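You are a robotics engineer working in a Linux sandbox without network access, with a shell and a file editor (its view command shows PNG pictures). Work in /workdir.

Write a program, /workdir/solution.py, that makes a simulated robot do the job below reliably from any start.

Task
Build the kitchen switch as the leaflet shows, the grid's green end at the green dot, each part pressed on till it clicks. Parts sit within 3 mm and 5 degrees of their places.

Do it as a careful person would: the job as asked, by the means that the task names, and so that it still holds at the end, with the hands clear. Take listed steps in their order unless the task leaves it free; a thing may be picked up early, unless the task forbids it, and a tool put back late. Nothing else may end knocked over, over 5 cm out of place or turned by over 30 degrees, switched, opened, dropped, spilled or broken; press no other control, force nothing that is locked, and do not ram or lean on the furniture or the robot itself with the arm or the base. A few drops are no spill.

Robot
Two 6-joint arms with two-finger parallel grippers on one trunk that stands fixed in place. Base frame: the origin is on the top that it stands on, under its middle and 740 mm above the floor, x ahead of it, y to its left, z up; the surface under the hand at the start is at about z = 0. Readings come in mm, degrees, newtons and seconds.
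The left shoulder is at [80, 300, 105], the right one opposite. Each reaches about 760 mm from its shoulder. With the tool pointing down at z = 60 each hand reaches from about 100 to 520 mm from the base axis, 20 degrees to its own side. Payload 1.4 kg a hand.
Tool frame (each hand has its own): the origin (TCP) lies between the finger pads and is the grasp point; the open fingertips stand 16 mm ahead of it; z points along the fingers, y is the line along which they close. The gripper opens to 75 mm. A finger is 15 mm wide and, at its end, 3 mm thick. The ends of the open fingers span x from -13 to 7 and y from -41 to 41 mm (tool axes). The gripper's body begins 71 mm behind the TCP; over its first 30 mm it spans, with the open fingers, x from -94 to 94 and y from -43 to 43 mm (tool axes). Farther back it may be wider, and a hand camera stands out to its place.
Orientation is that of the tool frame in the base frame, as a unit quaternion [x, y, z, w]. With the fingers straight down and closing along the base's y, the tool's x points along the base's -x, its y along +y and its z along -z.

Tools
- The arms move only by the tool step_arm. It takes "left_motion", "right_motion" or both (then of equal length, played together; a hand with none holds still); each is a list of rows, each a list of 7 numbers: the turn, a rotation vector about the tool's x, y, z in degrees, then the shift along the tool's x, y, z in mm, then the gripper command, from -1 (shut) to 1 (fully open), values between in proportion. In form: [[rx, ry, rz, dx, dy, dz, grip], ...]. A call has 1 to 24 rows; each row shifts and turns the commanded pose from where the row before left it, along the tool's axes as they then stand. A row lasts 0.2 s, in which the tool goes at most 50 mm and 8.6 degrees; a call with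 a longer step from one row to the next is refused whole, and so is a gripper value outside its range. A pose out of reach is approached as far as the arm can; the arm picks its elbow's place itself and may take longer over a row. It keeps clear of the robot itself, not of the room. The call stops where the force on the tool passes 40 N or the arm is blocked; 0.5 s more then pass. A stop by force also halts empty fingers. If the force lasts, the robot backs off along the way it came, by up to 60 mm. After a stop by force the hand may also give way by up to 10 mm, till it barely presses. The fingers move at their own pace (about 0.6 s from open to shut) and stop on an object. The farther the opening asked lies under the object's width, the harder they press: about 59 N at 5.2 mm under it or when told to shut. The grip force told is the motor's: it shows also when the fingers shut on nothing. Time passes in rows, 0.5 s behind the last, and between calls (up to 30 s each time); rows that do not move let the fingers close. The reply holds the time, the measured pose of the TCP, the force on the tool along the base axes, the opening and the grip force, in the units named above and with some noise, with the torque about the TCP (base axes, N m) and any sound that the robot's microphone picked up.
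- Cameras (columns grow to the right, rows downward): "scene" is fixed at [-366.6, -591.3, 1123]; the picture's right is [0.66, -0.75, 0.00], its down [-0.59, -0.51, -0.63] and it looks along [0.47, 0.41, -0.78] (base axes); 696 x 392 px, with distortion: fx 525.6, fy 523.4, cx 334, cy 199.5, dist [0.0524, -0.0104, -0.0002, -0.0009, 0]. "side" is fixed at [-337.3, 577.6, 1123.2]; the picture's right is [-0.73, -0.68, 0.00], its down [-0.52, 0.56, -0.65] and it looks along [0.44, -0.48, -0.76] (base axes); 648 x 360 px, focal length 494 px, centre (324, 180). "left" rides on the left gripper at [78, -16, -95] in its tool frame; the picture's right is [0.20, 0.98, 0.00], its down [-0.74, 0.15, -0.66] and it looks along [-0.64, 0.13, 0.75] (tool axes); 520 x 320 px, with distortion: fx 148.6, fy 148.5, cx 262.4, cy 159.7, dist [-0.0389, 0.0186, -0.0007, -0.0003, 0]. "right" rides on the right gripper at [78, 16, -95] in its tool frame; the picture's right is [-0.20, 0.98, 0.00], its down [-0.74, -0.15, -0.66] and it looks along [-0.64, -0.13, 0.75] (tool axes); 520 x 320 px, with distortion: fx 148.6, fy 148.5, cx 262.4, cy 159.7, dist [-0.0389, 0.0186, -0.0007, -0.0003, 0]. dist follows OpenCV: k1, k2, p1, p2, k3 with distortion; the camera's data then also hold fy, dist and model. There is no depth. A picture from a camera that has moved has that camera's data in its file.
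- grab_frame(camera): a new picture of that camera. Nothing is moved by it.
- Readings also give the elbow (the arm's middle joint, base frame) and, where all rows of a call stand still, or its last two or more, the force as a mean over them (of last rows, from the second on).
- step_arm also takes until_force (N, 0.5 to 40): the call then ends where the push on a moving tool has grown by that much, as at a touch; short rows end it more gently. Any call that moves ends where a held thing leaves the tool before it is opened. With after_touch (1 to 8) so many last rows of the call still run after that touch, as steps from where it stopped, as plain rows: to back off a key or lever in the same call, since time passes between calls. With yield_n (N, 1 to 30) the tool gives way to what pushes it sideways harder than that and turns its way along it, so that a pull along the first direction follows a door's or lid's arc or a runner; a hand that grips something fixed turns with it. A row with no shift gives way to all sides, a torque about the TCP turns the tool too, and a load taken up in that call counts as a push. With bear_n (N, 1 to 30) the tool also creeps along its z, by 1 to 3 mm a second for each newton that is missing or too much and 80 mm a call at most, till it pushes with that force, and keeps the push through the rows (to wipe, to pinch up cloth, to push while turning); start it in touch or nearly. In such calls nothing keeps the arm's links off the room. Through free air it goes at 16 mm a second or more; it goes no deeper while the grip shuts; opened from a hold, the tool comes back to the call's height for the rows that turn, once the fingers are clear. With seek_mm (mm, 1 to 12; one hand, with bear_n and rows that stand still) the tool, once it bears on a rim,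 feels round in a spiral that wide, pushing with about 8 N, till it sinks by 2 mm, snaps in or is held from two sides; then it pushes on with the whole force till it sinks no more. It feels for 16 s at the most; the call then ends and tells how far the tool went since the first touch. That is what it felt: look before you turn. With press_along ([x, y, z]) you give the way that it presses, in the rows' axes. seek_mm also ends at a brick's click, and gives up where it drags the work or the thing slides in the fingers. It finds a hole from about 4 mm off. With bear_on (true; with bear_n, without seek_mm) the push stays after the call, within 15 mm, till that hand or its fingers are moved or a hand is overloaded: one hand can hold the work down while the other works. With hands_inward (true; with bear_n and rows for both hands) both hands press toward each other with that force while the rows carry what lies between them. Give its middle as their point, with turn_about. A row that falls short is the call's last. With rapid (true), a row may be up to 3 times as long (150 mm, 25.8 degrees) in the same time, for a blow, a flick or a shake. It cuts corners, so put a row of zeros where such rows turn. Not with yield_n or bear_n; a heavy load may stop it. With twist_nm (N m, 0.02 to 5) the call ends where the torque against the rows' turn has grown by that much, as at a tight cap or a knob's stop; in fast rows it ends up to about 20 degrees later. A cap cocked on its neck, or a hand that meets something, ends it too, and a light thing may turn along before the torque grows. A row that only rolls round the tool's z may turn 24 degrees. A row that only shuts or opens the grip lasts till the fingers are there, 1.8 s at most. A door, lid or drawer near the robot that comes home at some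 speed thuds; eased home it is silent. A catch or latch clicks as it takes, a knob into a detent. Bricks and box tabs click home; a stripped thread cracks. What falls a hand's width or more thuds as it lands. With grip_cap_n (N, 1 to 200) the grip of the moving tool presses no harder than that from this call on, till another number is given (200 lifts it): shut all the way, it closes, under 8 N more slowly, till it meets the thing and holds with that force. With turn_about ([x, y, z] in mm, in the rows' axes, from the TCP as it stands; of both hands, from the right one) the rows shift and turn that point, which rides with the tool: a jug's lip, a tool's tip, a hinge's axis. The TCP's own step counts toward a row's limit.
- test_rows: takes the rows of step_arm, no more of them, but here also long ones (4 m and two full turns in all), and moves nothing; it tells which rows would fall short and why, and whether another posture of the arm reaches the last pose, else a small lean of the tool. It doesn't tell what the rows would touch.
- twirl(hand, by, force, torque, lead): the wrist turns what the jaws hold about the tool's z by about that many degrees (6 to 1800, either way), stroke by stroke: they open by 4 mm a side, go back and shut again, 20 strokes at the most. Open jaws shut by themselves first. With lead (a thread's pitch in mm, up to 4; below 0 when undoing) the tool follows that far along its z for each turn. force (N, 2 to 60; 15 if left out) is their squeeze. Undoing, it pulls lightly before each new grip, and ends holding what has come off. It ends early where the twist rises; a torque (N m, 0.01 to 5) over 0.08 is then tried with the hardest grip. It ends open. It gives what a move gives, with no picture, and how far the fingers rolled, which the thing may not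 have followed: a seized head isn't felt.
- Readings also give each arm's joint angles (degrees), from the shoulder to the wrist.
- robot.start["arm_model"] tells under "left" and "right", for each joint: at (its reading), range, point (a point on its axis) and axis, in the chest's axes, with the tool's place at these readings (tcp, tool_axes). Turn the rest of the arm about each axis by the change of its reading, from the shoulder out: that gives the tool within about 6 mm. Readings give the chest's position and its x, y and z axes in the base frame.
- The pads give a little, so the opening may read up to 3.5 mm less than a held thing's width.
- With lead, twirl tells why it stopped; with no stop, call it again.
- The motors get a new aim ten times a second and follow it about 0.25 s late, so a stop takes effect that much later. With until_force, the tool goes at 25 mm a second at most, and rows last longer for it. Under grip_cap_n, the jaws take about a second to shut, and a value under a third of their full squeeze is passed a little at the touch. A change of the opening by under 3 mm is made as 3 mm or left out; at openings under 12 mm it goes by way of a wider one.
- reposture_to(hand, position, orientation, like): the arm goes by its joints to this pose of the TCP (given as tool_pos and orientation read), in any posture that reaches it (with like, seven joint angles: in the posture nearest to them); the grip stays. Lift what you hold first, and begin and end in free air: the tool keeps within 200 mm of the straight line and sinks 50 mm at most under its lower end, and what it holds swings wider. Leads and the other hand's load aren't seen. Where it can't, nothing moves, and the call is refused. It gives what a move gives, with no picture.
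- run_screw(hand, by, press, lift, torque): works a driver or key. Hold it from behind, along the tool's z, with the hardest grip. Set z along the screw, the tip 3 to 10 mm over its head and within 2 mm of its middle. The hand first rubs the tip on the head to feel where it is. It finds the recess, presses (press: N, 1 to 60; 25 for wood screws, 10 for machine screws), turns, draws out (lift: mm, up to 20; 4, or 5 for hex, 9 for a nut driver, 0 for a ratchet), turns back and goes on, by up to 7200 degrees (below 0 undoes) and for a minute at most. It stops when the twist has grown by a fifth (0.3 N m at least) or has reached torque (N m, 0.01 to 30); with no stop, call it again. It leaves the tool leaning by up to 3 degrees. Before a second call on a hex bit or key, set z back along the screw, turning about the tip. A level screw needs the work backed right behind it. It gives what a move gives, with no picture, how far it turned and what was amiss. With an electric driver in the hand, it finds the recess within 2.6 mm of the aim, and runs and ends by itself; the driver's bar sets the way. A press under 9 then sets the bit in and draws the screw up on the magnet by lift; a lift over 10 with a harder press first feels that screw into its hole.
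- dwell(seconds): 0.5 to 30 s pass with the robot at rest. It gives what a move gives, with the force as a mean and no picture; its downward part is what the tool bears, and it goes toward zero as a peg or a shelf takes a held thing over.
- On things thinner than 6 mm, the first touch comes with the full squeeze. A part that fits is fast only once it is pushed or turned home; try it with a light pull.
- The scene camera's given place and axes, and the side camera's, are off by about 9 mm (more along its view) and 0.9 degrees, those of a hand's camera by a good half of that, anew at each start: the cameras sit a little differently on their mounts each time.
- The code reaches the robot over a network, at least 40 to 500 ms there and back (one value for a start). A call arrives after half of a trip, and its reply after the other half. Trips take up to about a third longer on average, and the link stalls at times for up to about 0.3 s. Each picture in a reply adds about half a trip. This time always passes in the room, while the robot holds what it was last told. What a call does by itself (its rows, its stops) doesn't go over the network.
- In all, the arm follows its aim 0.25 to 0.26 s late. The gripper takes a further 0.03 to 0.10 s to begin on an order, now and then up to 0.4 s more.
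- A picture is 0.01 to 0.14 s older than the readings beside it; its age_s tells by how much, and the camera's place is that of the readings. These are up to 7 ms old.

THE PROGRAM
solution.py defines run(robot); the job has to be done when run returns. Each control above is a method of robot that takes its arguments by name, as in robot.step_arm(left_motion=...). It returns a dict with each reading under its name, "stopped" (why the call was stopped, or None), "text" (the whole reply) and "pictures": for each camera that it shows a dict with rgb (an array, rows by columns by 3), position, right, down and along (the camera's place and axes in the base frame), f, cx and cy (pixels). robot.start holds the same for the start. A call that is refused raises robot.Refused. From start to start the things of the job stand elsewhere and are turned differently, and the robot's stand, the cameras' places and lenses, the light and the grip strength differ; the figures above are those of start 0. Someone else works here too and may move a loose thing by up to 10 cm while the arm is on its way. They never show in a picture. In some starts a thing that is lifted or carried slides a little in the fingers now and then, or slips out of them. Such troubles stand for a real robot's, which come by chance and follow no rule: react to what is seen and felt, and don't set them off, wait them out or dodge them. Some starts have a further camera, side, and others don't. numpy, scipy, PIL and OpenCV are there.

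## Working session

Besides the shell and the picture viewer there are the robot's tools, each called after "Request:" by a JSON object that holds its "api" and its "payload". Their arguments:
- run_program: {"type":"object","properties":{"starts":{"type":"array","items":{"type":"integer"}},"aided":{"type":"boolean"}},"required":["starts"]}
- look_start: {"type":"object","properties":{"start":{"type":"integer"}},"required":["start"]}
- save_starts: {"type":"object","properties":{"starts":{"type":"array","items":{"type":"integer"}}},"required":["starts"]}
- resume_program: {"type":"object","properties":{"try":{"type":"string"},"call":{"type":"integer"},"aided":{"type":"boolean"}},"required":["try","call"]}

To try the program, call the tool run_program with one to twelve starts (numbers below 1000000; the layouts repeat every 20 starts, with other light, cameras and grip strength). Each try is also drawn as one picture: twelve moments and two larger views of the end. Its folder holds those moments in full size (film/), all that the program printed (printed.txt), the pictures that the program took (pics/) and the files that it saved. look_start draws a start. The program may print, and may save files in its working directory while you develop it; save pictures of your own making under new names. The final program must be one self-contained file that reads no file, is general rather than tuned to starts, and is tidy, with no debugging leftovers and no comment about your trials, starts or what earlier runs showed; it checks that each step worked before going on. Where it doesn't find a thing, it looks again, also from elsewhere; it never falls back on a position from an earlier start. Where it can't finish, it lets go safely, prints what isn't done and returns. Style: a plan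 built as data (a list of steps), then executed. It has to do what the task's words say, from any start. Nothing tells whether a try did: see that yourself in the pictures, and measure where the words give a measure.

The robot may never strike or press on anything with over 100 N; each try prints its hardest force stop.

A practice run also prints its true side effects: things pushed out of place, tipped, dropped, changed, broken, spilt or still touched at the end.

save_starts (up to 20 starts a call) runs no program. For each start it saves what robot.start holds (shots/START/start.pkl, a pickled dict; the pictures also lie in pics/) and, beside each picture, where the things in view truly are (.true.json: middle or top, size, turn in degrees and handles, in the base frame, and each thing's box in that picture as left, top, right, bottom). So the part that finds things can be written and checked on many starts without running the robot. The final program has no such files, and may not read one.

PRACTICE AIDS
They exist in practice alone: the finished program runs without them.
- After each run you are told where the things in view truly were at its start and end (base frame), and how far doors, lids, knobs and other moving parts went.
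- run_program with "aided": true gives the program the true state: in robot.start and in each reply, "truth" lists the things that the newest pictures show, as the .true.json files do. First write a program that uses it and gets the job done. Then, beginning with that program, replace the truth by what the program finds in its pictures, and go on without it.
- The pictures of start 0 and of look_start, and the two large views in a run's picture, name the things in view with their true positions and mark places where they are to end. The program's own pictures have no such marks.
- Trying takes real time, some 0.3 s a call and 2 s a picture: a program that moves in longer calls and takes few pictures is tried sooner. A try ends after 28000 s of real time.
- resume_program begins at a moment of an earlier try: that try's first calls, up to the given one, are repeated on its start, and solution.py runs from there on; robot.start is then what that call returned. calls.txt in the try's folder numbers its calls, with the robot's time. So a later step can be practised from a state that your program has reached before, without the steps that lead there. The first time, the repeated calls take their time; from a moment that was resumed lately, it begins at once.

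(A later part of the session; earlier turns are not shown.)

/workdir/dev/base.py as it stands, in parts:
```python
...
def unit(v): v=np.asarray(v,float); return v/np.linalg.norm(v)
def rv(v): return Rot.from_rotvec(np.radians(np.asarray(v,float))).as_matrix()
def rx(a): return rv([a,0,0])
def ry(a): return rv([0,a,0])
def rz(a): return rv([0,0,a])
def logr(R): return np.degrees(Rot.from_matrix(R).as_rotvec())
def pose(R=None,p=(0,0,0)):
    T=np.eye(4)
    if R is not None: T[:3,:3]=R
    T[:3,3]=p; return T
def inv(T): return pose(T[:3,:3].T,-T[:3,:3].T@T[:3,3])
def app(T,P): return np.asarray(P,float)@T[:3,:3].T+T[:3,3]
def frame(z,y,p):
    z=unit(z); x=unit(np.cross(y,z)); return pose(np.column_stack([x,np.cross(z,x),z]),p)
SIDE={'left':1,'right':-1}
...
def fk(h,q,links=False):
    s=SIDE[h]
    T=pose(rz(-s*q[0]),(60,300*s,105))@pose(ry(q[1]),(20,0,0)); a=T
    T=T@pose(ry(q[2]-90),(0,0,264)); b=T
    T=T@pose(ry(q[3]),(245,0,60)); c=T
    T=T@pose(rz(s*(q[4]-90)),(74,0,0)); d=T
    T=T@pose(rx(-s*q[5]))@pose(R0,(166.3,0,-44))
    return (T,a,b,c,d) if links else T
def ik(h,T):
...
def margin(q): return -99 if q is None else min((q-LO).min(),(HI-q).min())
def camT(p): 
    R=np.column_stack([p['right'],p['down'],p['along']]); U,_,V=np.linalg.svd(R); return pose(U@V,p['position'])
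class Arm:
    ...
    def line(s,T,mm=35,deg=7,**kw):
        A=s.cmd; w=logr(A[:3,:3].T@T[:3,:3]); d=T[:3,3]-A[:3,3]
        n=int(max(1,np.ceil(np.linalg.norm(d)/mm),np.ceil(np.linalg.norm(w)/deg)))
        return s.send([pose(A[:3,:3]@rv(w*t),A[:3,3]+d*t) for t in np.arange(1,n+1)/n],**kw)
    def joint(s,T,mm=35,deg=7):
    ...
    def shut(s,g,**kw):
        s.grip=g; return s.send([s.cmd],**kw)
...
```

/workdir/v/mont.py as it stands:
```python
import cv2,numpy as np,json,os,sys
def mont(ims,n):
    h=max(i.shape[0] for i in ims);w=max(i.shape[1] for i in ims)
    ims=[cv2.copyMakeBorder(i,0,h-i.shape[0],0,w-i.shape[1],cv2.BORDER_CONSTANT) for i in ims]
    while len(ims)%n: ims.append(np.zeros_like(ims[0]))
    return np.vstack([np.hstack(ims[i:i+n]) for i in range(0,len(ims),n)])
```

View /workdir/v/a.png

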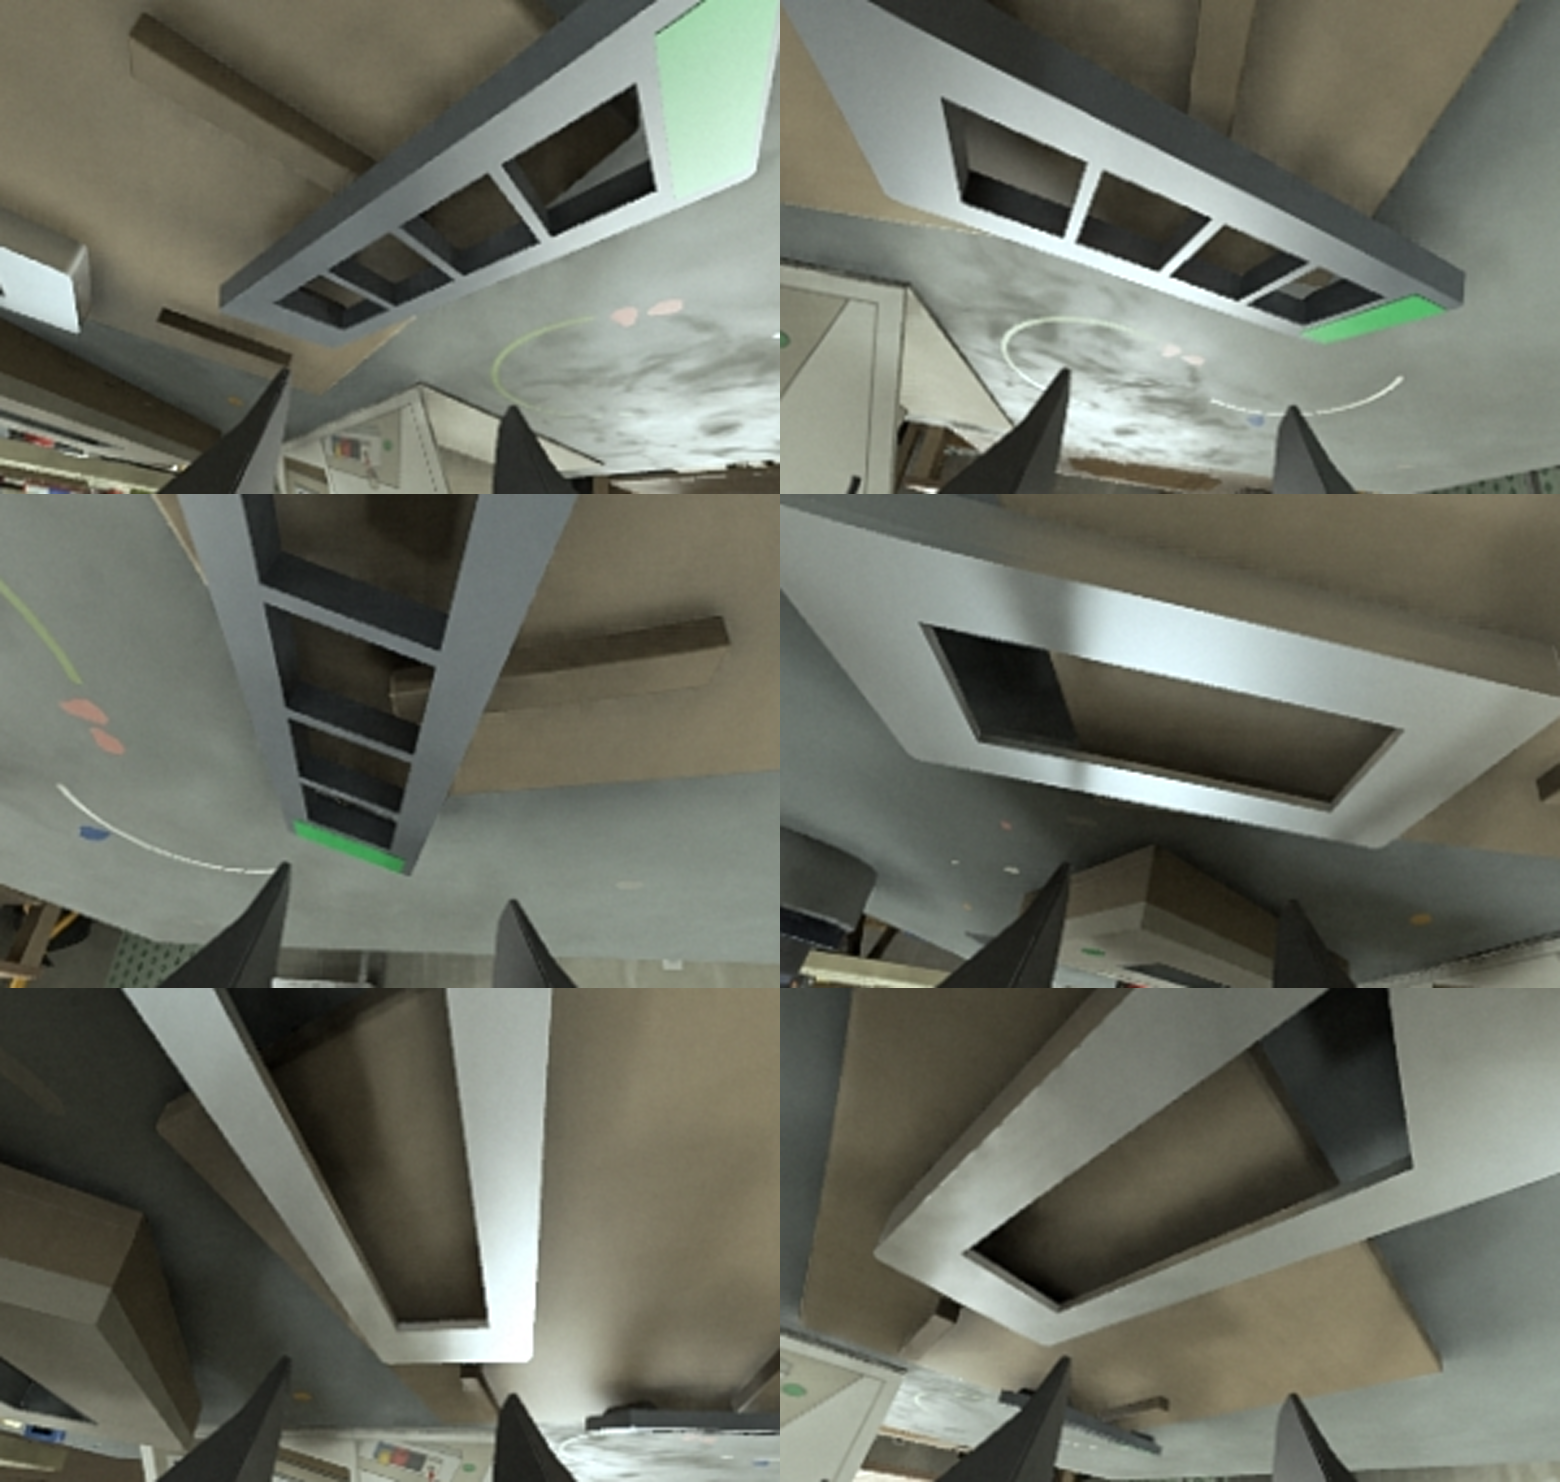

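```bash
cd /workdir
cat > solution.py <<'E'
import sys,pickle,time;sys.path.insert(0,'/workdir/dev')
from base import *
def run(robot):
    t0=time.time()
    R=Arm(robot,'right');L=Arm(robot,'left')
    tr={t['name']:t for t in robot.start['truth']}
    log=[]
    def snap(A,tag):
        p=A.snap(); log.append(dict(h=A.h,p=p,T=A.T.copy(),q=A.q.copy(),cmd=A.cmd.copy(),F=A.F,open=A.open,tag=tag,tq=A.r[A.h+'_wrist_torque']))
    for A in (R,L):
        A.line(pose(A.cmd[:3,:3],A.cmd[:3,3]+(-60,0,10)))
        for g in (1,.5,0,-.5,-1,1): A.shut(g); snap(A,'open')
    c=np.array(tr['switch mounting block']['centre'])+(0,0,22)
    rng=np.random.default_rng(1)
    for A in (R,L):
        n=0
        while n<24:
            a0=np.degrees(np.arctan2(c[1]-300*SIDE[A.h],c[0]-60))
            Rm=rz(a0+rng.uniform(-100,100))@ry(rng.uniform(-25,45))@rx(rng.uniform(-25,25))@np.diag([-1,1,-1.])
            cam=np.array([78,-16*SIDE[A.h],-95]); d=Rm@unit((-0.42,0,1))
            T=pose(Rm,c-d*rng.uniform(175,270)-Rm@cam+np.r_[rng.uniform(-30,30,2),0])
            q=ik(A.h,T)
            pts=app(T,[(x,y,z) for x in(-94,94) for y in(-90,90) for z in(-71,-170)])
            if margin(q)<4 or T[2,3]<100 or pts[:,2].min()<100 or pts[:,0].max()>500 or T[0,3]>450: continue
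            a=ik(A.h,A.cmd)
            if min(fk(A.h,a+(q-a)*t)[2,3] for t in np.linspace(0,1,12))<92: continue
            A.joint(T); snap(A,'cal'); n+=1
        A.joint(frame((0,0,-1),(0,1,0),(330,SIDE[A.h]*330,130)))
    pickle.dump((log,tr),open('log.pkl','wb'))
    if c[0]==295:
      # the left camera looks at the right hand
      TL=frame(unit((0.3,-1,-0.1)),unit((1,0.3,0)),(300,70,220))
      print(ik('left',TL)); L.joint(TL)
      for yaw in (-90,-45,0,45,90):
        T=pose(rz(yaw)@np.diag([-1,1,-1.]),(330,-120,100)); print(ik('right',T))
        if margin(ik('right',T))>0: R.joint(T); snap(R,'me'); snap(L,'other')
    pickle.dump((log,tr),open('log.pkl','wb'))
    print(time.time()-t0)
E
```

```text
(no output)
```

Request:
{"api": "run_program", "payload": {"starts": [0,8,17], "aided": true}}

```text
start 0: the program ran to its end; ended at 206 s after 140 calls; force stops 0; side effects: none; picture: runs/004_start0/film.png
truly, at the start (base frame, mm): switch mounting block middle [295.0, -37.0, 23.0], turned -43.0 degrees; switch grid middle [424.0, 296.0, 17.0], turned -108.0 degrees; dimmer module middle [266.0, -375.0, 21.0], turned 112.0 degrees; black switch module middle [319.0, -360.0, 20.0], turned -7.0 degrees; red switch module middle [227.0, -316.0, 20.0], turned -164.0 degrees; fuse module middle [436.0, -293.0, 20.0], turned -44.0 degrees; switch cover plate middle [263.0, 181.0, 16.0], turned -4.0 degrees; fuse carrier middle [418.0, -340.0, 16.0], turned -111.0 degrees; dimmer knob middle [397.0, -390.0, 12.0], turned -150.0 degrees; switch module board middle [330.0, -280.0, 13.0], turned -90.0 degrees; switch frame board middle [340.0, 233.0, 9.0], turned -87.0 degrees; switch leaflet middle [583.0, -17.0, 133.0], turned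 -91.0 degrees
truly, at the end (base frame, mm): switch mounting block middle [295.0, -37.0, 23.0], turned -43.0 degrees; switch grid middle [424.0, 296.0, 17.0], turned -108.0 degrees; dimmer module middle [266.0, -375.0, 21.0], turned 112.0 degrees; black switch module middle [319.0, -360.0, 20.0], turned -7.0 degrees; red switch module middle [227.0, -316.0, 20.0], turned -164.0 degrees; fuse module middle [436.0, -293.0, 20.0], turned -44.0 degrees; switch cover plate middle [263.0, 181.0, 16.0], turned -4.0 degrees; fuse carrier middle [418.0, -340.0, 16.0], turned -111.0 degrees; dimmer knob middle [397.0, -390.0, 12.0], turned -150.0 degrees; switch module board middle [330.0, -280.0, 13.0], turned -90.0 degrees; switch leaflet middle [583.0, -17.0, 133.0], turned -91.0 degrees; switch frame board middle [340.0, 233.0, 9.0], turned -87.0 degrees
[ 21.29 -30.53 143.73 -14.35  38.32  -6.96]
[ 26.73   6.85 103.01  70.14  90.   116.73]
[26.31 14.15 94.32 71.53 90.   71.31]
[29.82 19.94 86.75 73.31 90.   29.82]
[35.03 21.26 84.94 73.8  90.   -9.97]
[ 39.68  17.44  90.08  72.47  90.   -50.32]
124.75534582138062

start 8: the program ran to its end; ended at 173 s after 124 calls; force stops 0; side effects: none; picture: runs/004_start8/film.png
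truly, at the start (base frame, mm): switch mounting block middle [299.0, -16.0, 23.0], turned 171.0 degrees; switch grid middle [430.0, 181.0, 16.0], turned 100.0 degrees; dimmer module middle [339.0, -276.0, 21.0], turned 117.0 degrees; black switch module middle [271.0, -269.0, 20.0], turned 106.0 degrees; red switch module middle [397.0, -245.0, 20.0], turned -172.0 degrees; fuse module middle [429.0, -305.0, 20.0], turned 98.0 degrees; switch cover plate middle [258.0, 230.0, 16.0], turned -41.0 degrees; fuse carrier middle [335.0, -384.0, 11.0], turned -109.0 degrees; dimmer knob middle [222.0, -247.0, 17.0], turned -112.0 degrees; switch module board middle [329.0, -273.0, 13.0], turned -94.0 degrees; switch frame board middle [330.0, 226.0, 9.0], turned -97.0 degrees; switch leaflet middle [598.0, -40.0, 133.0], turned -88.0 degrees
truly, at the end (base frame, mm): switch mounting block middle [299.0, -16.0, 23.0], turned 171.0 degrees; switch grid middle [430.0, 181.0, 16.0], turned 100.0 degrees; dimmer module middle [339.0, -276.0, 21.0], turned 117.0 degrees; black switch module middle [271.0, -269.0, 20.0], turned 106.0 degrees; red switch module middle [397.0, -245.0, 20.0], turned -172.0 degrees; fuse module middle [429.0, -305.0, 20.0], turned 98.0 degrees; switch cover plate middle [258.0, 230.0, 16.0], turned -41.0 degrees; fuse carrier middle [335.0, -384.0, 11.0], turned -109.0 degrees; dimmer knob middle [222.0, -247.0, 17.0], turned -112.0 degrees; switch module board middle [329.0, -273.0, 13.0], turned -94.0 degrees; switch frame board middle [330.0, 226.0, 9.0], turned -97.0 degrees; switch leaflet middle [598.0, -40.0, 133.0], turned -88.0 degrees
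106.3254907131195

start 17: the program ran to its end; ended at 183 s after 124 calls; force stops 0; side effects: none; picture: runs/004_start17/film.png
truly, at the start (base frame, mm): switch mounting block middle [246.0, -31.0, 23.0], turned 164.0 degrees; switch grid middle [387.0, 178.0, 17.0], turned -48.0 degrees; dimmer module middle [316.0, -301.0, 21.0], turned 16.0 degrees; black switch module middle [255.0, -334.0, 29.0], turned -88.0 degrees; red switch module middle [316.0, -240.0, 20.0], turned -48.0 degrees; fuse module middle [417.0, -236.0, 20.0], turned -91.0 degrees; switch cover plate middle [221.0, 216.0, 16.0], turned 123.0 degrees; fuse carrier middle [339.0, -365.0, 16.0], turned -135.0 degrees; dimmer knob middle [242.0, -272.0, 17.0], turned -140.0 degrees; switch module board middle [313.0, -272.0, 13.0], turned -88.0 degrees; switch frame board middle [311.0, 223.0, 9.0], turned -89.0 degrees; switch leaflet middle [581.0, -57.0, 133.0], turned -86.0 degrees
truly, at the end (base frame, mm): switch mounting block middle [246.0, -31.0, 23.0], turned 164.0 degrees; switch grid middle [387.0, 178.0, 17.0], turned -48.0 degrees; dimmer module middle [316.0, -301.0, 21.0], turned 16.0 degrees; black switch module middle [255.0, -334.0, 29.0], turned -88.0 degrees; red switch module middle [316.0, -240.0, 20.0], turned -48.0 degrees; fuse module middle [417.0, -236.0, 20.0], turned -91.0 degrees; switch cover plate middle [221.0, 216.0, 16.0], turned 123.0 degrees; fuse carrier middle [339.0, -365.0, 16.0], turned -135.0 degrees; dimmer knob middle [242.0, -272.0, 17.0], turned -140.0 degrees; switch module board middle [313.0, -272.0, 13.0], turned -88.0 degrees; switch frame board middle [311.0, 223.0, 9.0], turned -89.0 degrees; switch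 leaflet middle [581.0, -57.0, 133.0], turned -86.0 degrees
111.73639249801636
```

```bash
cd /workdir; python3 -c "
import sys,glob,pickle;sys.path.insert(0,'v')
from mont import *
log,tr=pickle.load(open('runs/004_start0/log.pkl','rb'))
g=lambda e:e['p']['rgb'][...,::-1]
gam=lambda i:(255*(i/255.)**0.7).astype(np.uint8)
ims=[cv2.resize(gam(g(e))[0:200,60:460][::-1,::-1],None,fx=2,fy=2,interpolation=cv2.INTER_CUBIC) for e in log if e['tag']=='other']
cv2.imwrite('v/a.png',mont(ims,2))
ims=[cv2.resize(gam(g(e))[100:320,110:430],None,fx=2,fy=2,interpolation=cv2.INTER_CUBIC) for e in [log[0],log[2],log[4]]]
ims+=[cv2.resize(g(e)[0:220,100:420],None,fx=2,fy=2,interpolation=cv2.INTER_CUBIC) for e in log[12:15]]
cv2.imwrite('v/b.png',mont(ims,2))
print([e['open'] for e in log[:12]])
"

```

```text
[75.1, 56.0, 38.0, 19.1, 0.0, 75.1, 75.1, 56.0, 38.0, 19.1, 0.0, 75.1]
```

View /workdir/v/a.png

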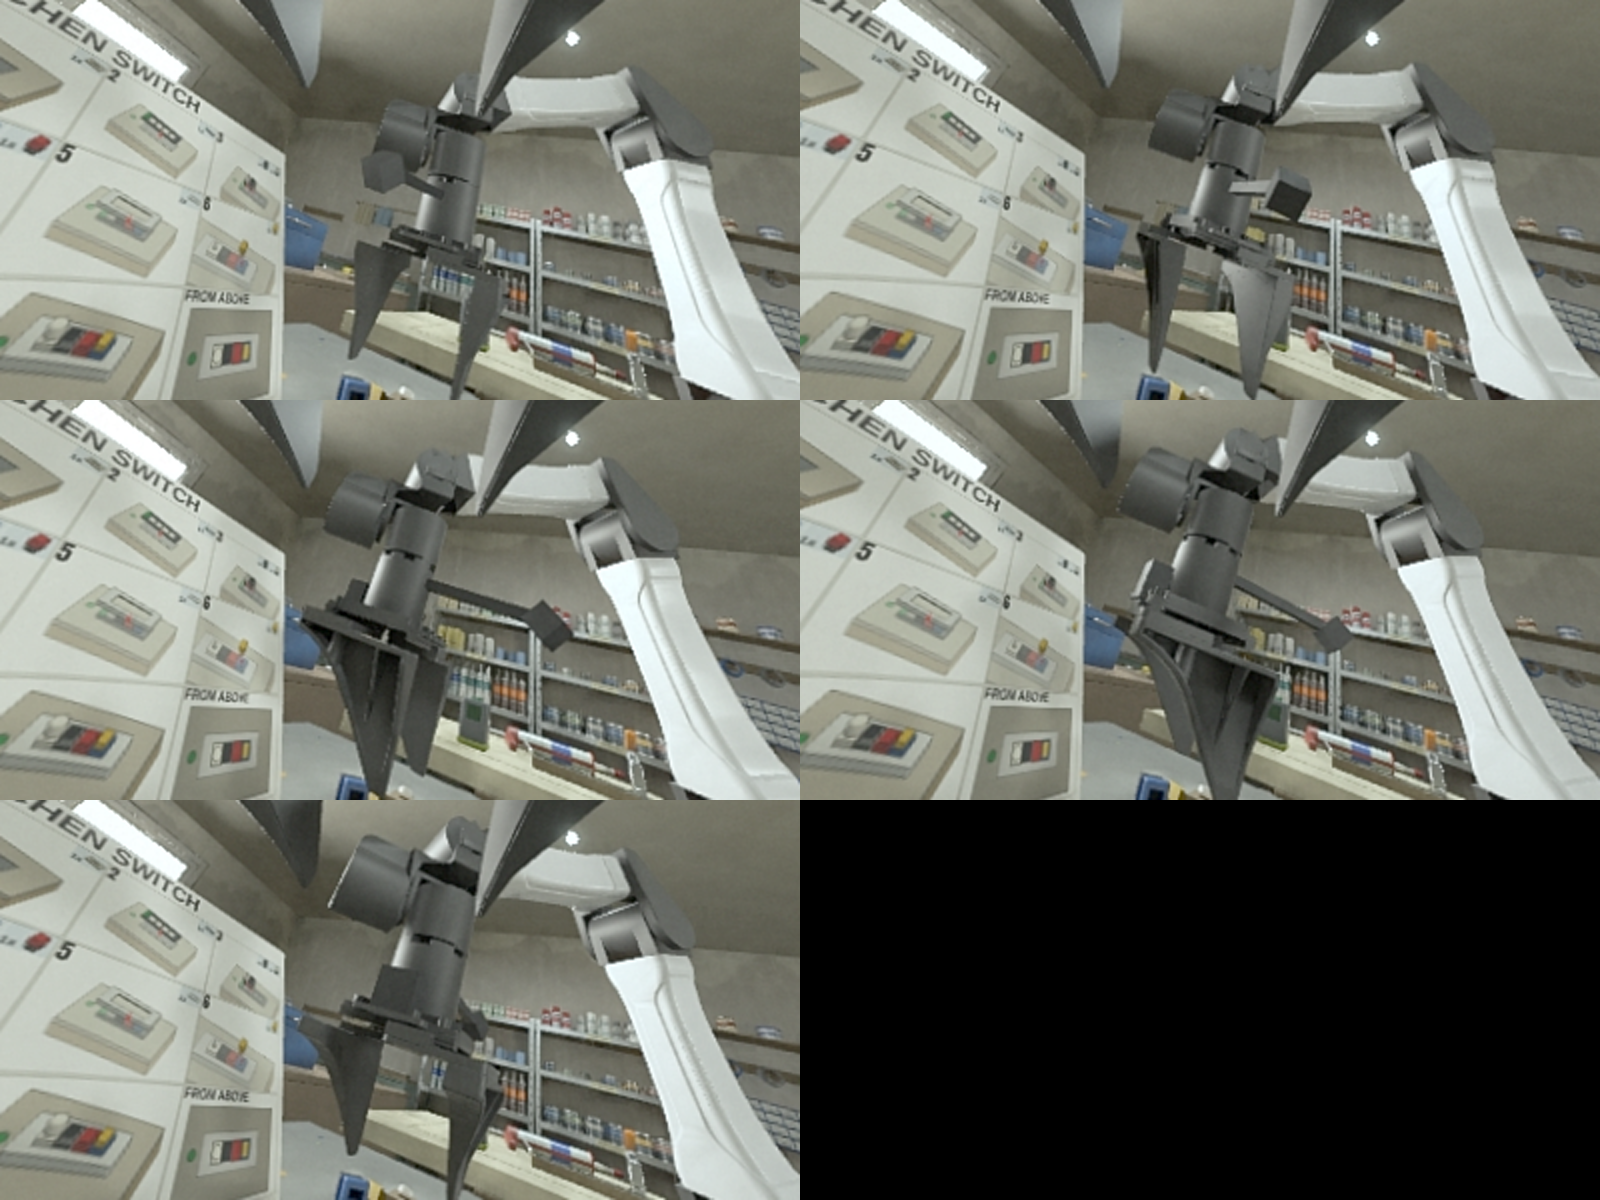

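View /workdir/v/b.png

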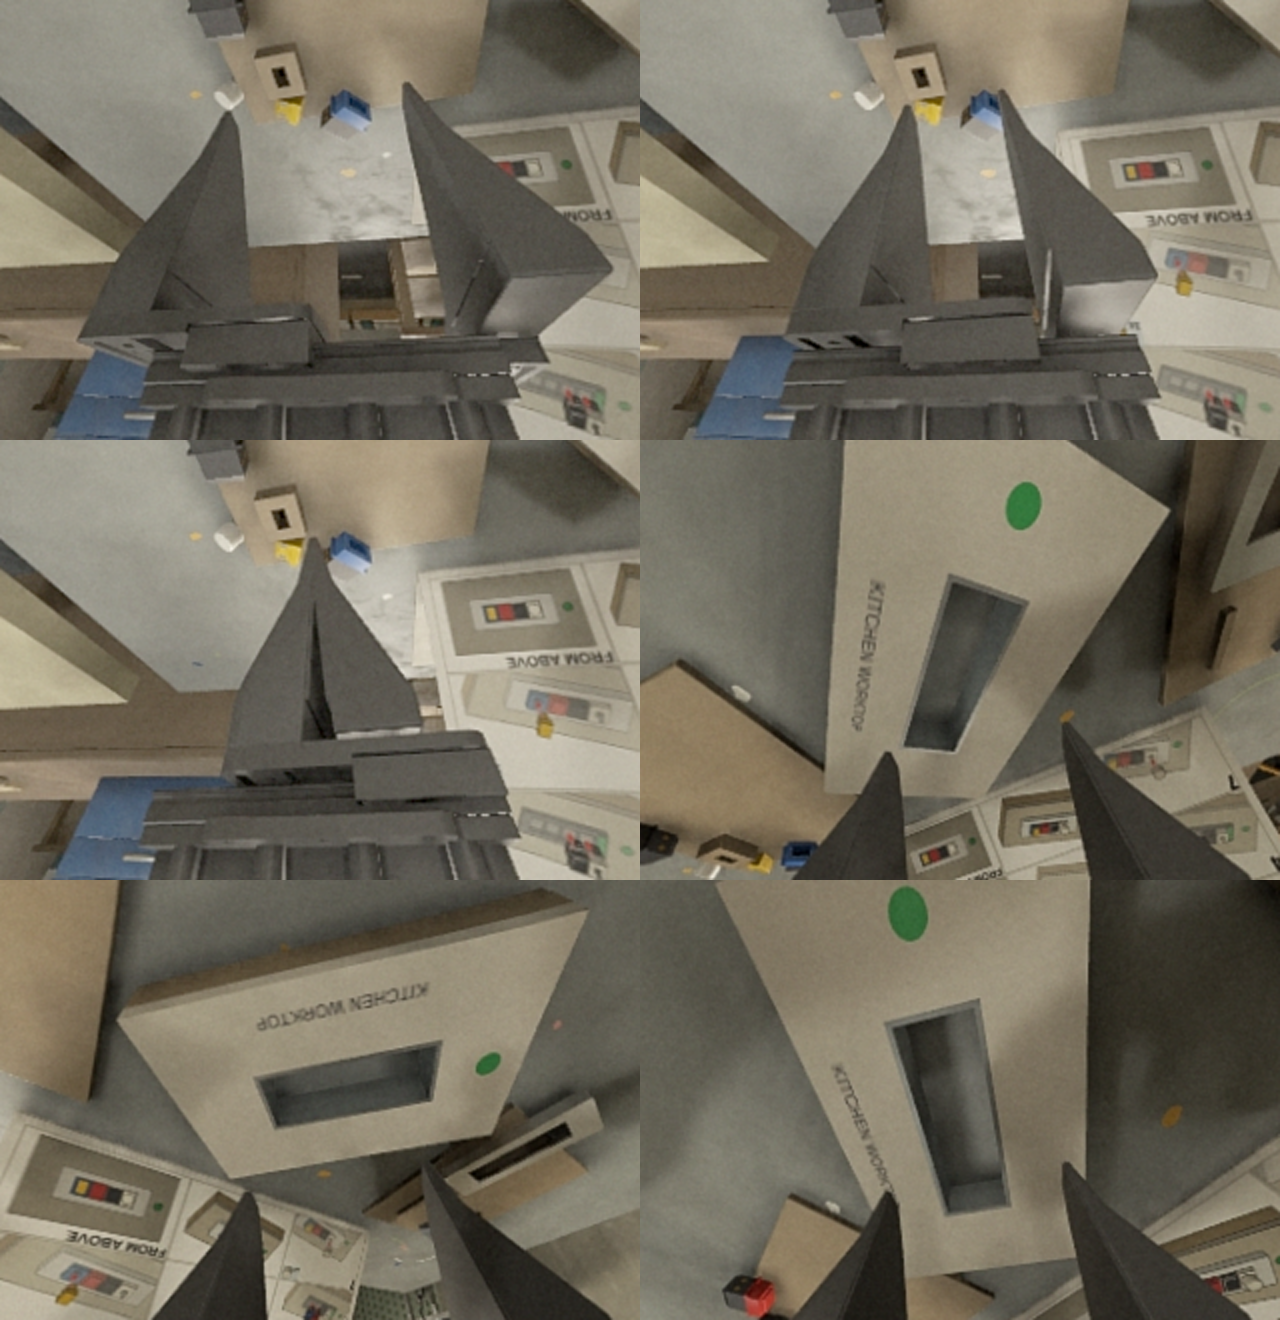

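```bash
cd /workdir; cat > dev/vis.py <<'E'
from base import *
from scipy.spatial import ConvexHull
from functools import cached_property
import itertools

class Solid:
    def __init__(s, pts, paint='dark'):
        pts=np.asarray(pts,float); hull=ConvexHull(pts)
        _,first=np.unique(hull.equations.round(4)+0.0,axis=0,return_index=True)
        s.planes=hull.equations[first]; s.verts=pts[hull.vertices]; s.paint=paint
    def edges(s):
        on=np.abs(s.verts@s.planes[:,:3].T+s.planes[:,3])<1e-3
        for i,j in itertools.combinations(range(len(s.verts)),2):
            f=np.flatnonzero(on[i]&on[j])
            if len(f)>=2: yield s.verts[i],s.verts[j],s.planes[f[0],:3],s.planes[f[1],:3]
def loft(paint,*levels,at=(0,0)):
    return Solid([(at[0]+a*x/2,at[1]+b*y/2,z) for x,y,z in levels for a in(-1,1) for b in(-1,1)],paint)
def box(paint,x,y,z0,z1,at=(0,0)): return loft(paint,(x,y,z0),(x,y,z1),at=at)
def drum(paint,*levels,at=(0,0),n=24):
    a=np.arange(n)*2*np.pi/n
    return Solid([(at[0]+d/2*np.cos(t),at[1]+d/2*np.sin(t),z) for d,z in levels for t in a],paint)
def ring(paint,x,y,ix,iy,z0,z1):
    return [p for k in(-1,1) for p in (box(paint,x,(y-iy)/2,z0,z1,(0,k*(y+iy)/4)),box(paint,(x-ix)/2,iy,z0,z1,(k*(x+ix)/4,0)))]

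class Shape:
    def __init__(s, solids, step):
        s.solids=solids; s.step=step
        s.planes=np.vstack([p.planes for p in solids]).astype(np.float32)
        s.first=np.cumsum([0]+[len(p.planes) for p in solids[:-1]])
        s.verts=np.vstack([p.verts for p in solids])
        s.mid=(s.verts.min(0)+s.verts.max(0))/2; s.radius=np.linalg.norm(s.verts-s.mid,axis=1).max()
    def depths(s,P):
        return np.maximum.reduceat(P.astype(np.float32)@s.planes[:,:3].T+s.planes[:,3],s.first,axis=-1)
    def gap(s,P): return s.depths(P).min(-1)
    def paint_at(s,P):
        d=s.depths(P); names=np.array([p.paint for p in s.solids])
        return np.where(d.min(-1)<1e-4,names[d.argmin(-1)],'')
    def hides(s,P,eye):
        a=P.astype(np.float32)@s.planes[:,:3].T+s.planes[:,3]+0.04; b=(s.planes[:,:3]@eye+s.planes[:,3]+0.04).astype(np.float32)
        t=a/np.where(np.abs(a-b)<1e-6,1e-6,a-b)
        enter=np.maximum.reduceat(np.where(a>0,np.where(b>0,2,t),0),s.first,axis=1)
        leave=np.minimum.reduceat(np.where(b>0,t,1),s.first,axis=1)
        return (enter<leave).any(1)
    @cached_property
    def lines(s):
        rows=[]
        for p in s.solids:
            for a,b,n1,n2 in p.edges():
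                L=np.linalg.norm(b-a)
                if L<0.5: continue
                k=max(1,int(round(L/s.step))); d=(b-a)/L
                for t in (np.arange(k)+.5)/k: rows.append([*(a+(b-a)*t),*d,*n1,*n2,L/k])
        E=np.array(rows); P,D,N1,N2=E[:,:3],E[:,3:6],E[:,6:9],E[:,9:12]
        a=np.radians(np.arange(0,360,15)+7)
        C=s.paint_at(P[:,None]+0.3*(N1[:,None]*np.cos(a)[:,None]+np.cross(D,N1)[:,None]*np.sin(a)[:,None]))
        filled=(C!='').sum(1); mixed=np.array([len(set(c)-{''})>1 for c in C])
        smooth=(N1*N2).sum(1)>0.93
        keep=(filled<len(a))&(mixed|(filled!=len(a)//2)|smooth)
        _,once=np.unique((P*2+0.137).round(),axis=0,return_index=True)
        keep&=np.isin(np.arange(len(P)),once)
        weight=E[:,12]*np.where(mixed|(filled<=len(a)//2),1,0.4)
        return P[keep],D[keep],N1[keep],N2[keep],smooth[keep],weight[keep]
    def outline(s,eye):
        P,D,N1,N2,smooth,w=s.lines; V=eye-P
        ok=~smooth|((V*N1).sum(1)*(V*N2).sum(1)<0)
        ok[ok]=~s.hides(P[ok],eye)
        return P[ok],D[ok],w[ok]

ZOOM=2
_maps={}
class View:
    def __init__(s,pic,T=None):
        s.rgb=pic['rgb']; h,w=s.rgb.shape[:2]; s.T=camT(pic) if T is None else T
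        s.f=pic['f']*ZOOM; s.c=np.array([pic['cx'],pic['cy']])*ZOOM-0.5; s.size=np.array([w,h])*ZOOM
        key=(pic['f'],w,h)
        if key not in _maps:
            K=np.array([[pic['f'],0,pic['cx']-.5],[0,pic.get('fy',pic['f']),pic['cy']-.5],[0,0,1]])
            K2=np.array([[s.f,0,s.c[0]],[0,s.f,s.c[1]],[0,0,1]])
            _maps[key]=cv2.initUndistortRectifyMap(K,np.asarray(pic.get('dist',np.zeros(5)),float),None,K2,tuple(s.size),cv2.CV_32FC1)
        s.img=cv2.remap(s.rgb.astype(np.float32),*_maps[key],cv2.INTER_CUBIC,borderMode=cv2.BORDER_REPLICATE)
    def pixels(s,C): return C[...,:2]/np.maximum(C[...,2:],1)*s.f+s.c
    def inside(s,uv,m=6): return ((uv>m)&(uv<s.size-m)).all(-1)
    def sample(s,img,uv):
        uv=uv.astype(np.float32); return cv2.remap(img,uv[...,0],uv[...,1],cv2.INTER_LINEAR,borderMode=cv2.BORDER_REPLICATE)
    def edge_points(s,shape,Z,others=()):
        """Z: shape in camera frame."""
        P,D,w=shape.outline(inv(Z)[:3,3]); C=app(Z,P); uv=s.pixels(C)
        ok=(C[:,2]>15)&s.inside(uv)
        for sh,Zo in others:
            O=inv(Zo); ok[ok]=~sh.hides(app(O,C[ok]),O[:3,3])
        P,C,uv,w=P[ok],C[ok],uv[ok],w[ok]
        t=s.pixels(C+D[ok]@Z[:3,:3].T*0.1)-uv; L=np.linalg.norm(t,axis=1)+1e-9; t/=L[:,None]
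        return P,uv,np.column_stack([-t[:,1],t[:,0]]),w*L*10/ZOOM
    def find_edges(s,uv,n,reach):
        o=np.arange(-reach-2,reach+2.1); t=np.column_stack([n[:,1],-n[:,0]])
        prof=sum(s.sample(s.img,uv[:,None]+n[:,None]*o[:,None]+t[:,None]*k) for k in(-3,-1,1,3))/4
        g=np.linalg.norm(prof[:,2:]-prof[:,:-2],axis=2)/np.sqrt(prof[:,1:-1].mean(2)+15)
        a,b,c=g[:,:-2],g[:,1:-1],g[:,2:]
        peak=(b>a)&(b>=c)
        at=o[2:-2]+np.where(peak,0.5*(a-c)/np.minimum(a-2*b+c,-1e-6),0)
        return at,np.where(peak,b**2/(b**2+1.0**2),0)
def twist(x,about=(0,0,0)):
    R=rv(x[3:]); return pose(R,x[:3]+np.asarray(about)-R@about)
def untwist(T,about=(0,0,0)): return np.r_[app(T,about)-about,logr(T[:3,:3])]
def edge_rows(view,shape,Z,P,n):
    C=app(Z,P); z=C[:,2:]
    g=np.column_stack([n,-(n*C[:,:2]).sum(1)/z[:,0]])*view.f/z@Z[:3,:3]
    return np.hstack([g,np.cross(P-shape.mid,g)*np.pi/180])
def fit1(view,shape,Z,reaches=(16,10,6,4,3),others=(),prior=(20,20,20,10,10,10),full=False):
    Z0=Z; W0=np.diag(1/np.array(prior,float)**2)
    for reach in reaches:
        P,uv,n,w=view.edge_points(shape,Z,others)
        if len(P)<8: return (Z,0,None) if full else (Z,0)
        at,st=view.find_edges(uv,n,reach)
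        for sig in (reach*0.5,reach*0.35,reach*0.25):
            r=at-((view.pixels(app(Z,P))-uv)*n).sum(1)[:,None]
            k=st*np.exp(-0.5*(r/sig)**2); tot=k.sum(1); e=(k*r).sum(1)/(tot+1e-9); wt=w*tot/(tot+0.15)/(sig**2*4)
            J=edge_rows(view,shape,Z,P,n); H=J.T@(J*wt[:,None])
            x=np.linalg.solve(H+W0,J.T@(wt*e)-W0@untwist(inv(Z0)@Z,shape.mid)); Z=Z@twist(x,shape.mid)
    score=(w*k.max(1)).sum()/w.sum()
    return (Z,score,dict(P=P,n=n,m=view.pixels(app(Z@inv(twist(x,shape.mid)),P))+n*e[:,None],w=wt,H=H,e=e)) if full else (Z,score)
def draw(view,items,crop=True,zoom=2,gamma=0.8,pad=25):
    im=(255*(view.img.clip(0,255)/255)**gamma).astype(np.uint8)[...,::-1]
    U=[view.edge_points(sh,Z)[1] for sh,Z in items]; A=np.vstack(U)
    lo,hi=(np.maximum(A.min(0)-pad,0).astype(int),np.minimum(A.max(0)+pad,view.size).astype(int)) if crop and len(A) else (np.zeros(2,int),view.size)
    im=cv2.resize(im[lo[1]:hi[1],lo[0]:hi[0]],None,fx=zoom,fy=zoom,interpolation=cv2.INTER_CUBIC)
    for u,col in zip(U,itertools.cycle([(0,255,0),(255,0,255),(0,255,255),(255,255,0),(0,128,255)])):
        for p in (u-lo+.5)*zoom-.5: cv2.circle(im,(int(p[0]*8),int(p[1]*8)),6,col,-1,cv2.LINE_AA,3)
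    return im
E
cat > dev/cal1.py <<'E'
import sys,pickle;sys.path[:0]=['dev','v']
from vis import *
from mont import mont
from scipy.optimize import least_squares
def block(ox=107,oy=40,ix=103,iy=35,dx=-88,dd=17,top=33):
    return Shape(ring('beige',230,140,ox,oy,top,45)+ring('wood',230,140,ox,oy,0,top)+ring('grey',ox,oy,ix,iy,5,45)+[drum('green',(dd,45),(dd,45.1),at=(dx,0))],3)
def fingers(op):
    return Shape([Solid([(x,k*(op/2+y),z) for x,y,z in [(3,-1,18),(-13,-1,18),(3,5,18),(-13,5,18),(20,-1,-71),(-95,-1,-71),(20,30,-71),(-95,30,-71)]]) for k in(-1,1)]+[box('dark',120,170,-200,-65,(-38,0))],3)
if __name__=='__main__':
  B=block(); out={}; ims=[]
  for s in (0,8,17):
    log,tr=pickle.load(open(f'runs/004_start{s}/log.pkl','rb'))
    b=tr['switch mounting block']; TB=pose(rz(b['yaw']),(*b['centre'][:2],0))
    for i,e in enumerate(log):
        if e['tag']!='cal': continue
        v=View(e['p']); Z0=inv(v.T)@TB; oth=[(fingers(e['open']),inv(v.T)@e['T'])]
        best=max((fit1(v,B,pose(rv([a,c,0]))@Z0,(24,16,10,6,4,3),oth,full=True) for a in(-3,0,3) for c in(-3,0,3)),key=lambda r:r[1])
        out[s,i]=best
        E=inv(e['T'])@TB@inv(best[0])@inv(v.T)@e['T']
        if s==0: print(s,i,e['h'],round(best[1],2),untwist(E))
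        if s==0 and i%12==0: ims.append(draw(v,[(B,best[0])],zoom=1.5))
  pickle.dump(out,open('dev/cal1.pkl','wb')); cv2.imwrite('v/a.png',mont(ims,2))
E
time python3 dev/cal1.py | awk 'NR%3==0'
```

```text
0 14 right 0.52 [ 1.5  -0.65 11.47 -1.42 -5.03  0.99]
0 17 right 0.31 [-9.76  0.01 -1.    2.    4.35  1.88]
0 20 right 0.52 [-20.8  -23.91   4.47  -5.57   7.31  -2.25]
0 23 right 0.31 [ 3.12  8.14  3.94 -0.77  0.31  0.86]
0 26 right 0.44 [-13.98 -11.58  -0.33   0.88   6.3    0.79]
0 29 right 0.52 [ 3.56  2.21  9.62 -0.64 -4.    1.99]
0 32 right 0.32 [ 5.61  2.69 10.47  6.63 -1.    1.28]
0 35 right 0.55 [-0.38 -6.26  3.41  4.3   3.08  2.74]
0 38 left 0.47 [ 4.47 -2.    6.77  1.84  2.66 -1.16]
0 41 left 0.38 [ 1.27 -0.83  8.66 -1.26  3.44 -1.33]
0 44 left 0.37 [ 5.62  1.15  4.68  3.39  1.53 -1.01]
0 47 left 0.46 [ 5.55 -5.38  7.98  2.05  0.58 -0.92]
0 50 left 0.42 [ 7.78 -0.86 10.42  3.3   0.3  -0.7 ]
0 53 left 0.51 [ 2.08 -2.55  5.43  0.58  2.69 -1.23]
0 56 left 0.53 [ 3.3  -0.74  8.38 -1.04  1.42 -0.58]
0 59 left 0.4 [ 4.19  1.04  6.17  2.74  1.7  -1.14]
real	0m51.910s
user	0m52.816s
sys	0m0.245s
```

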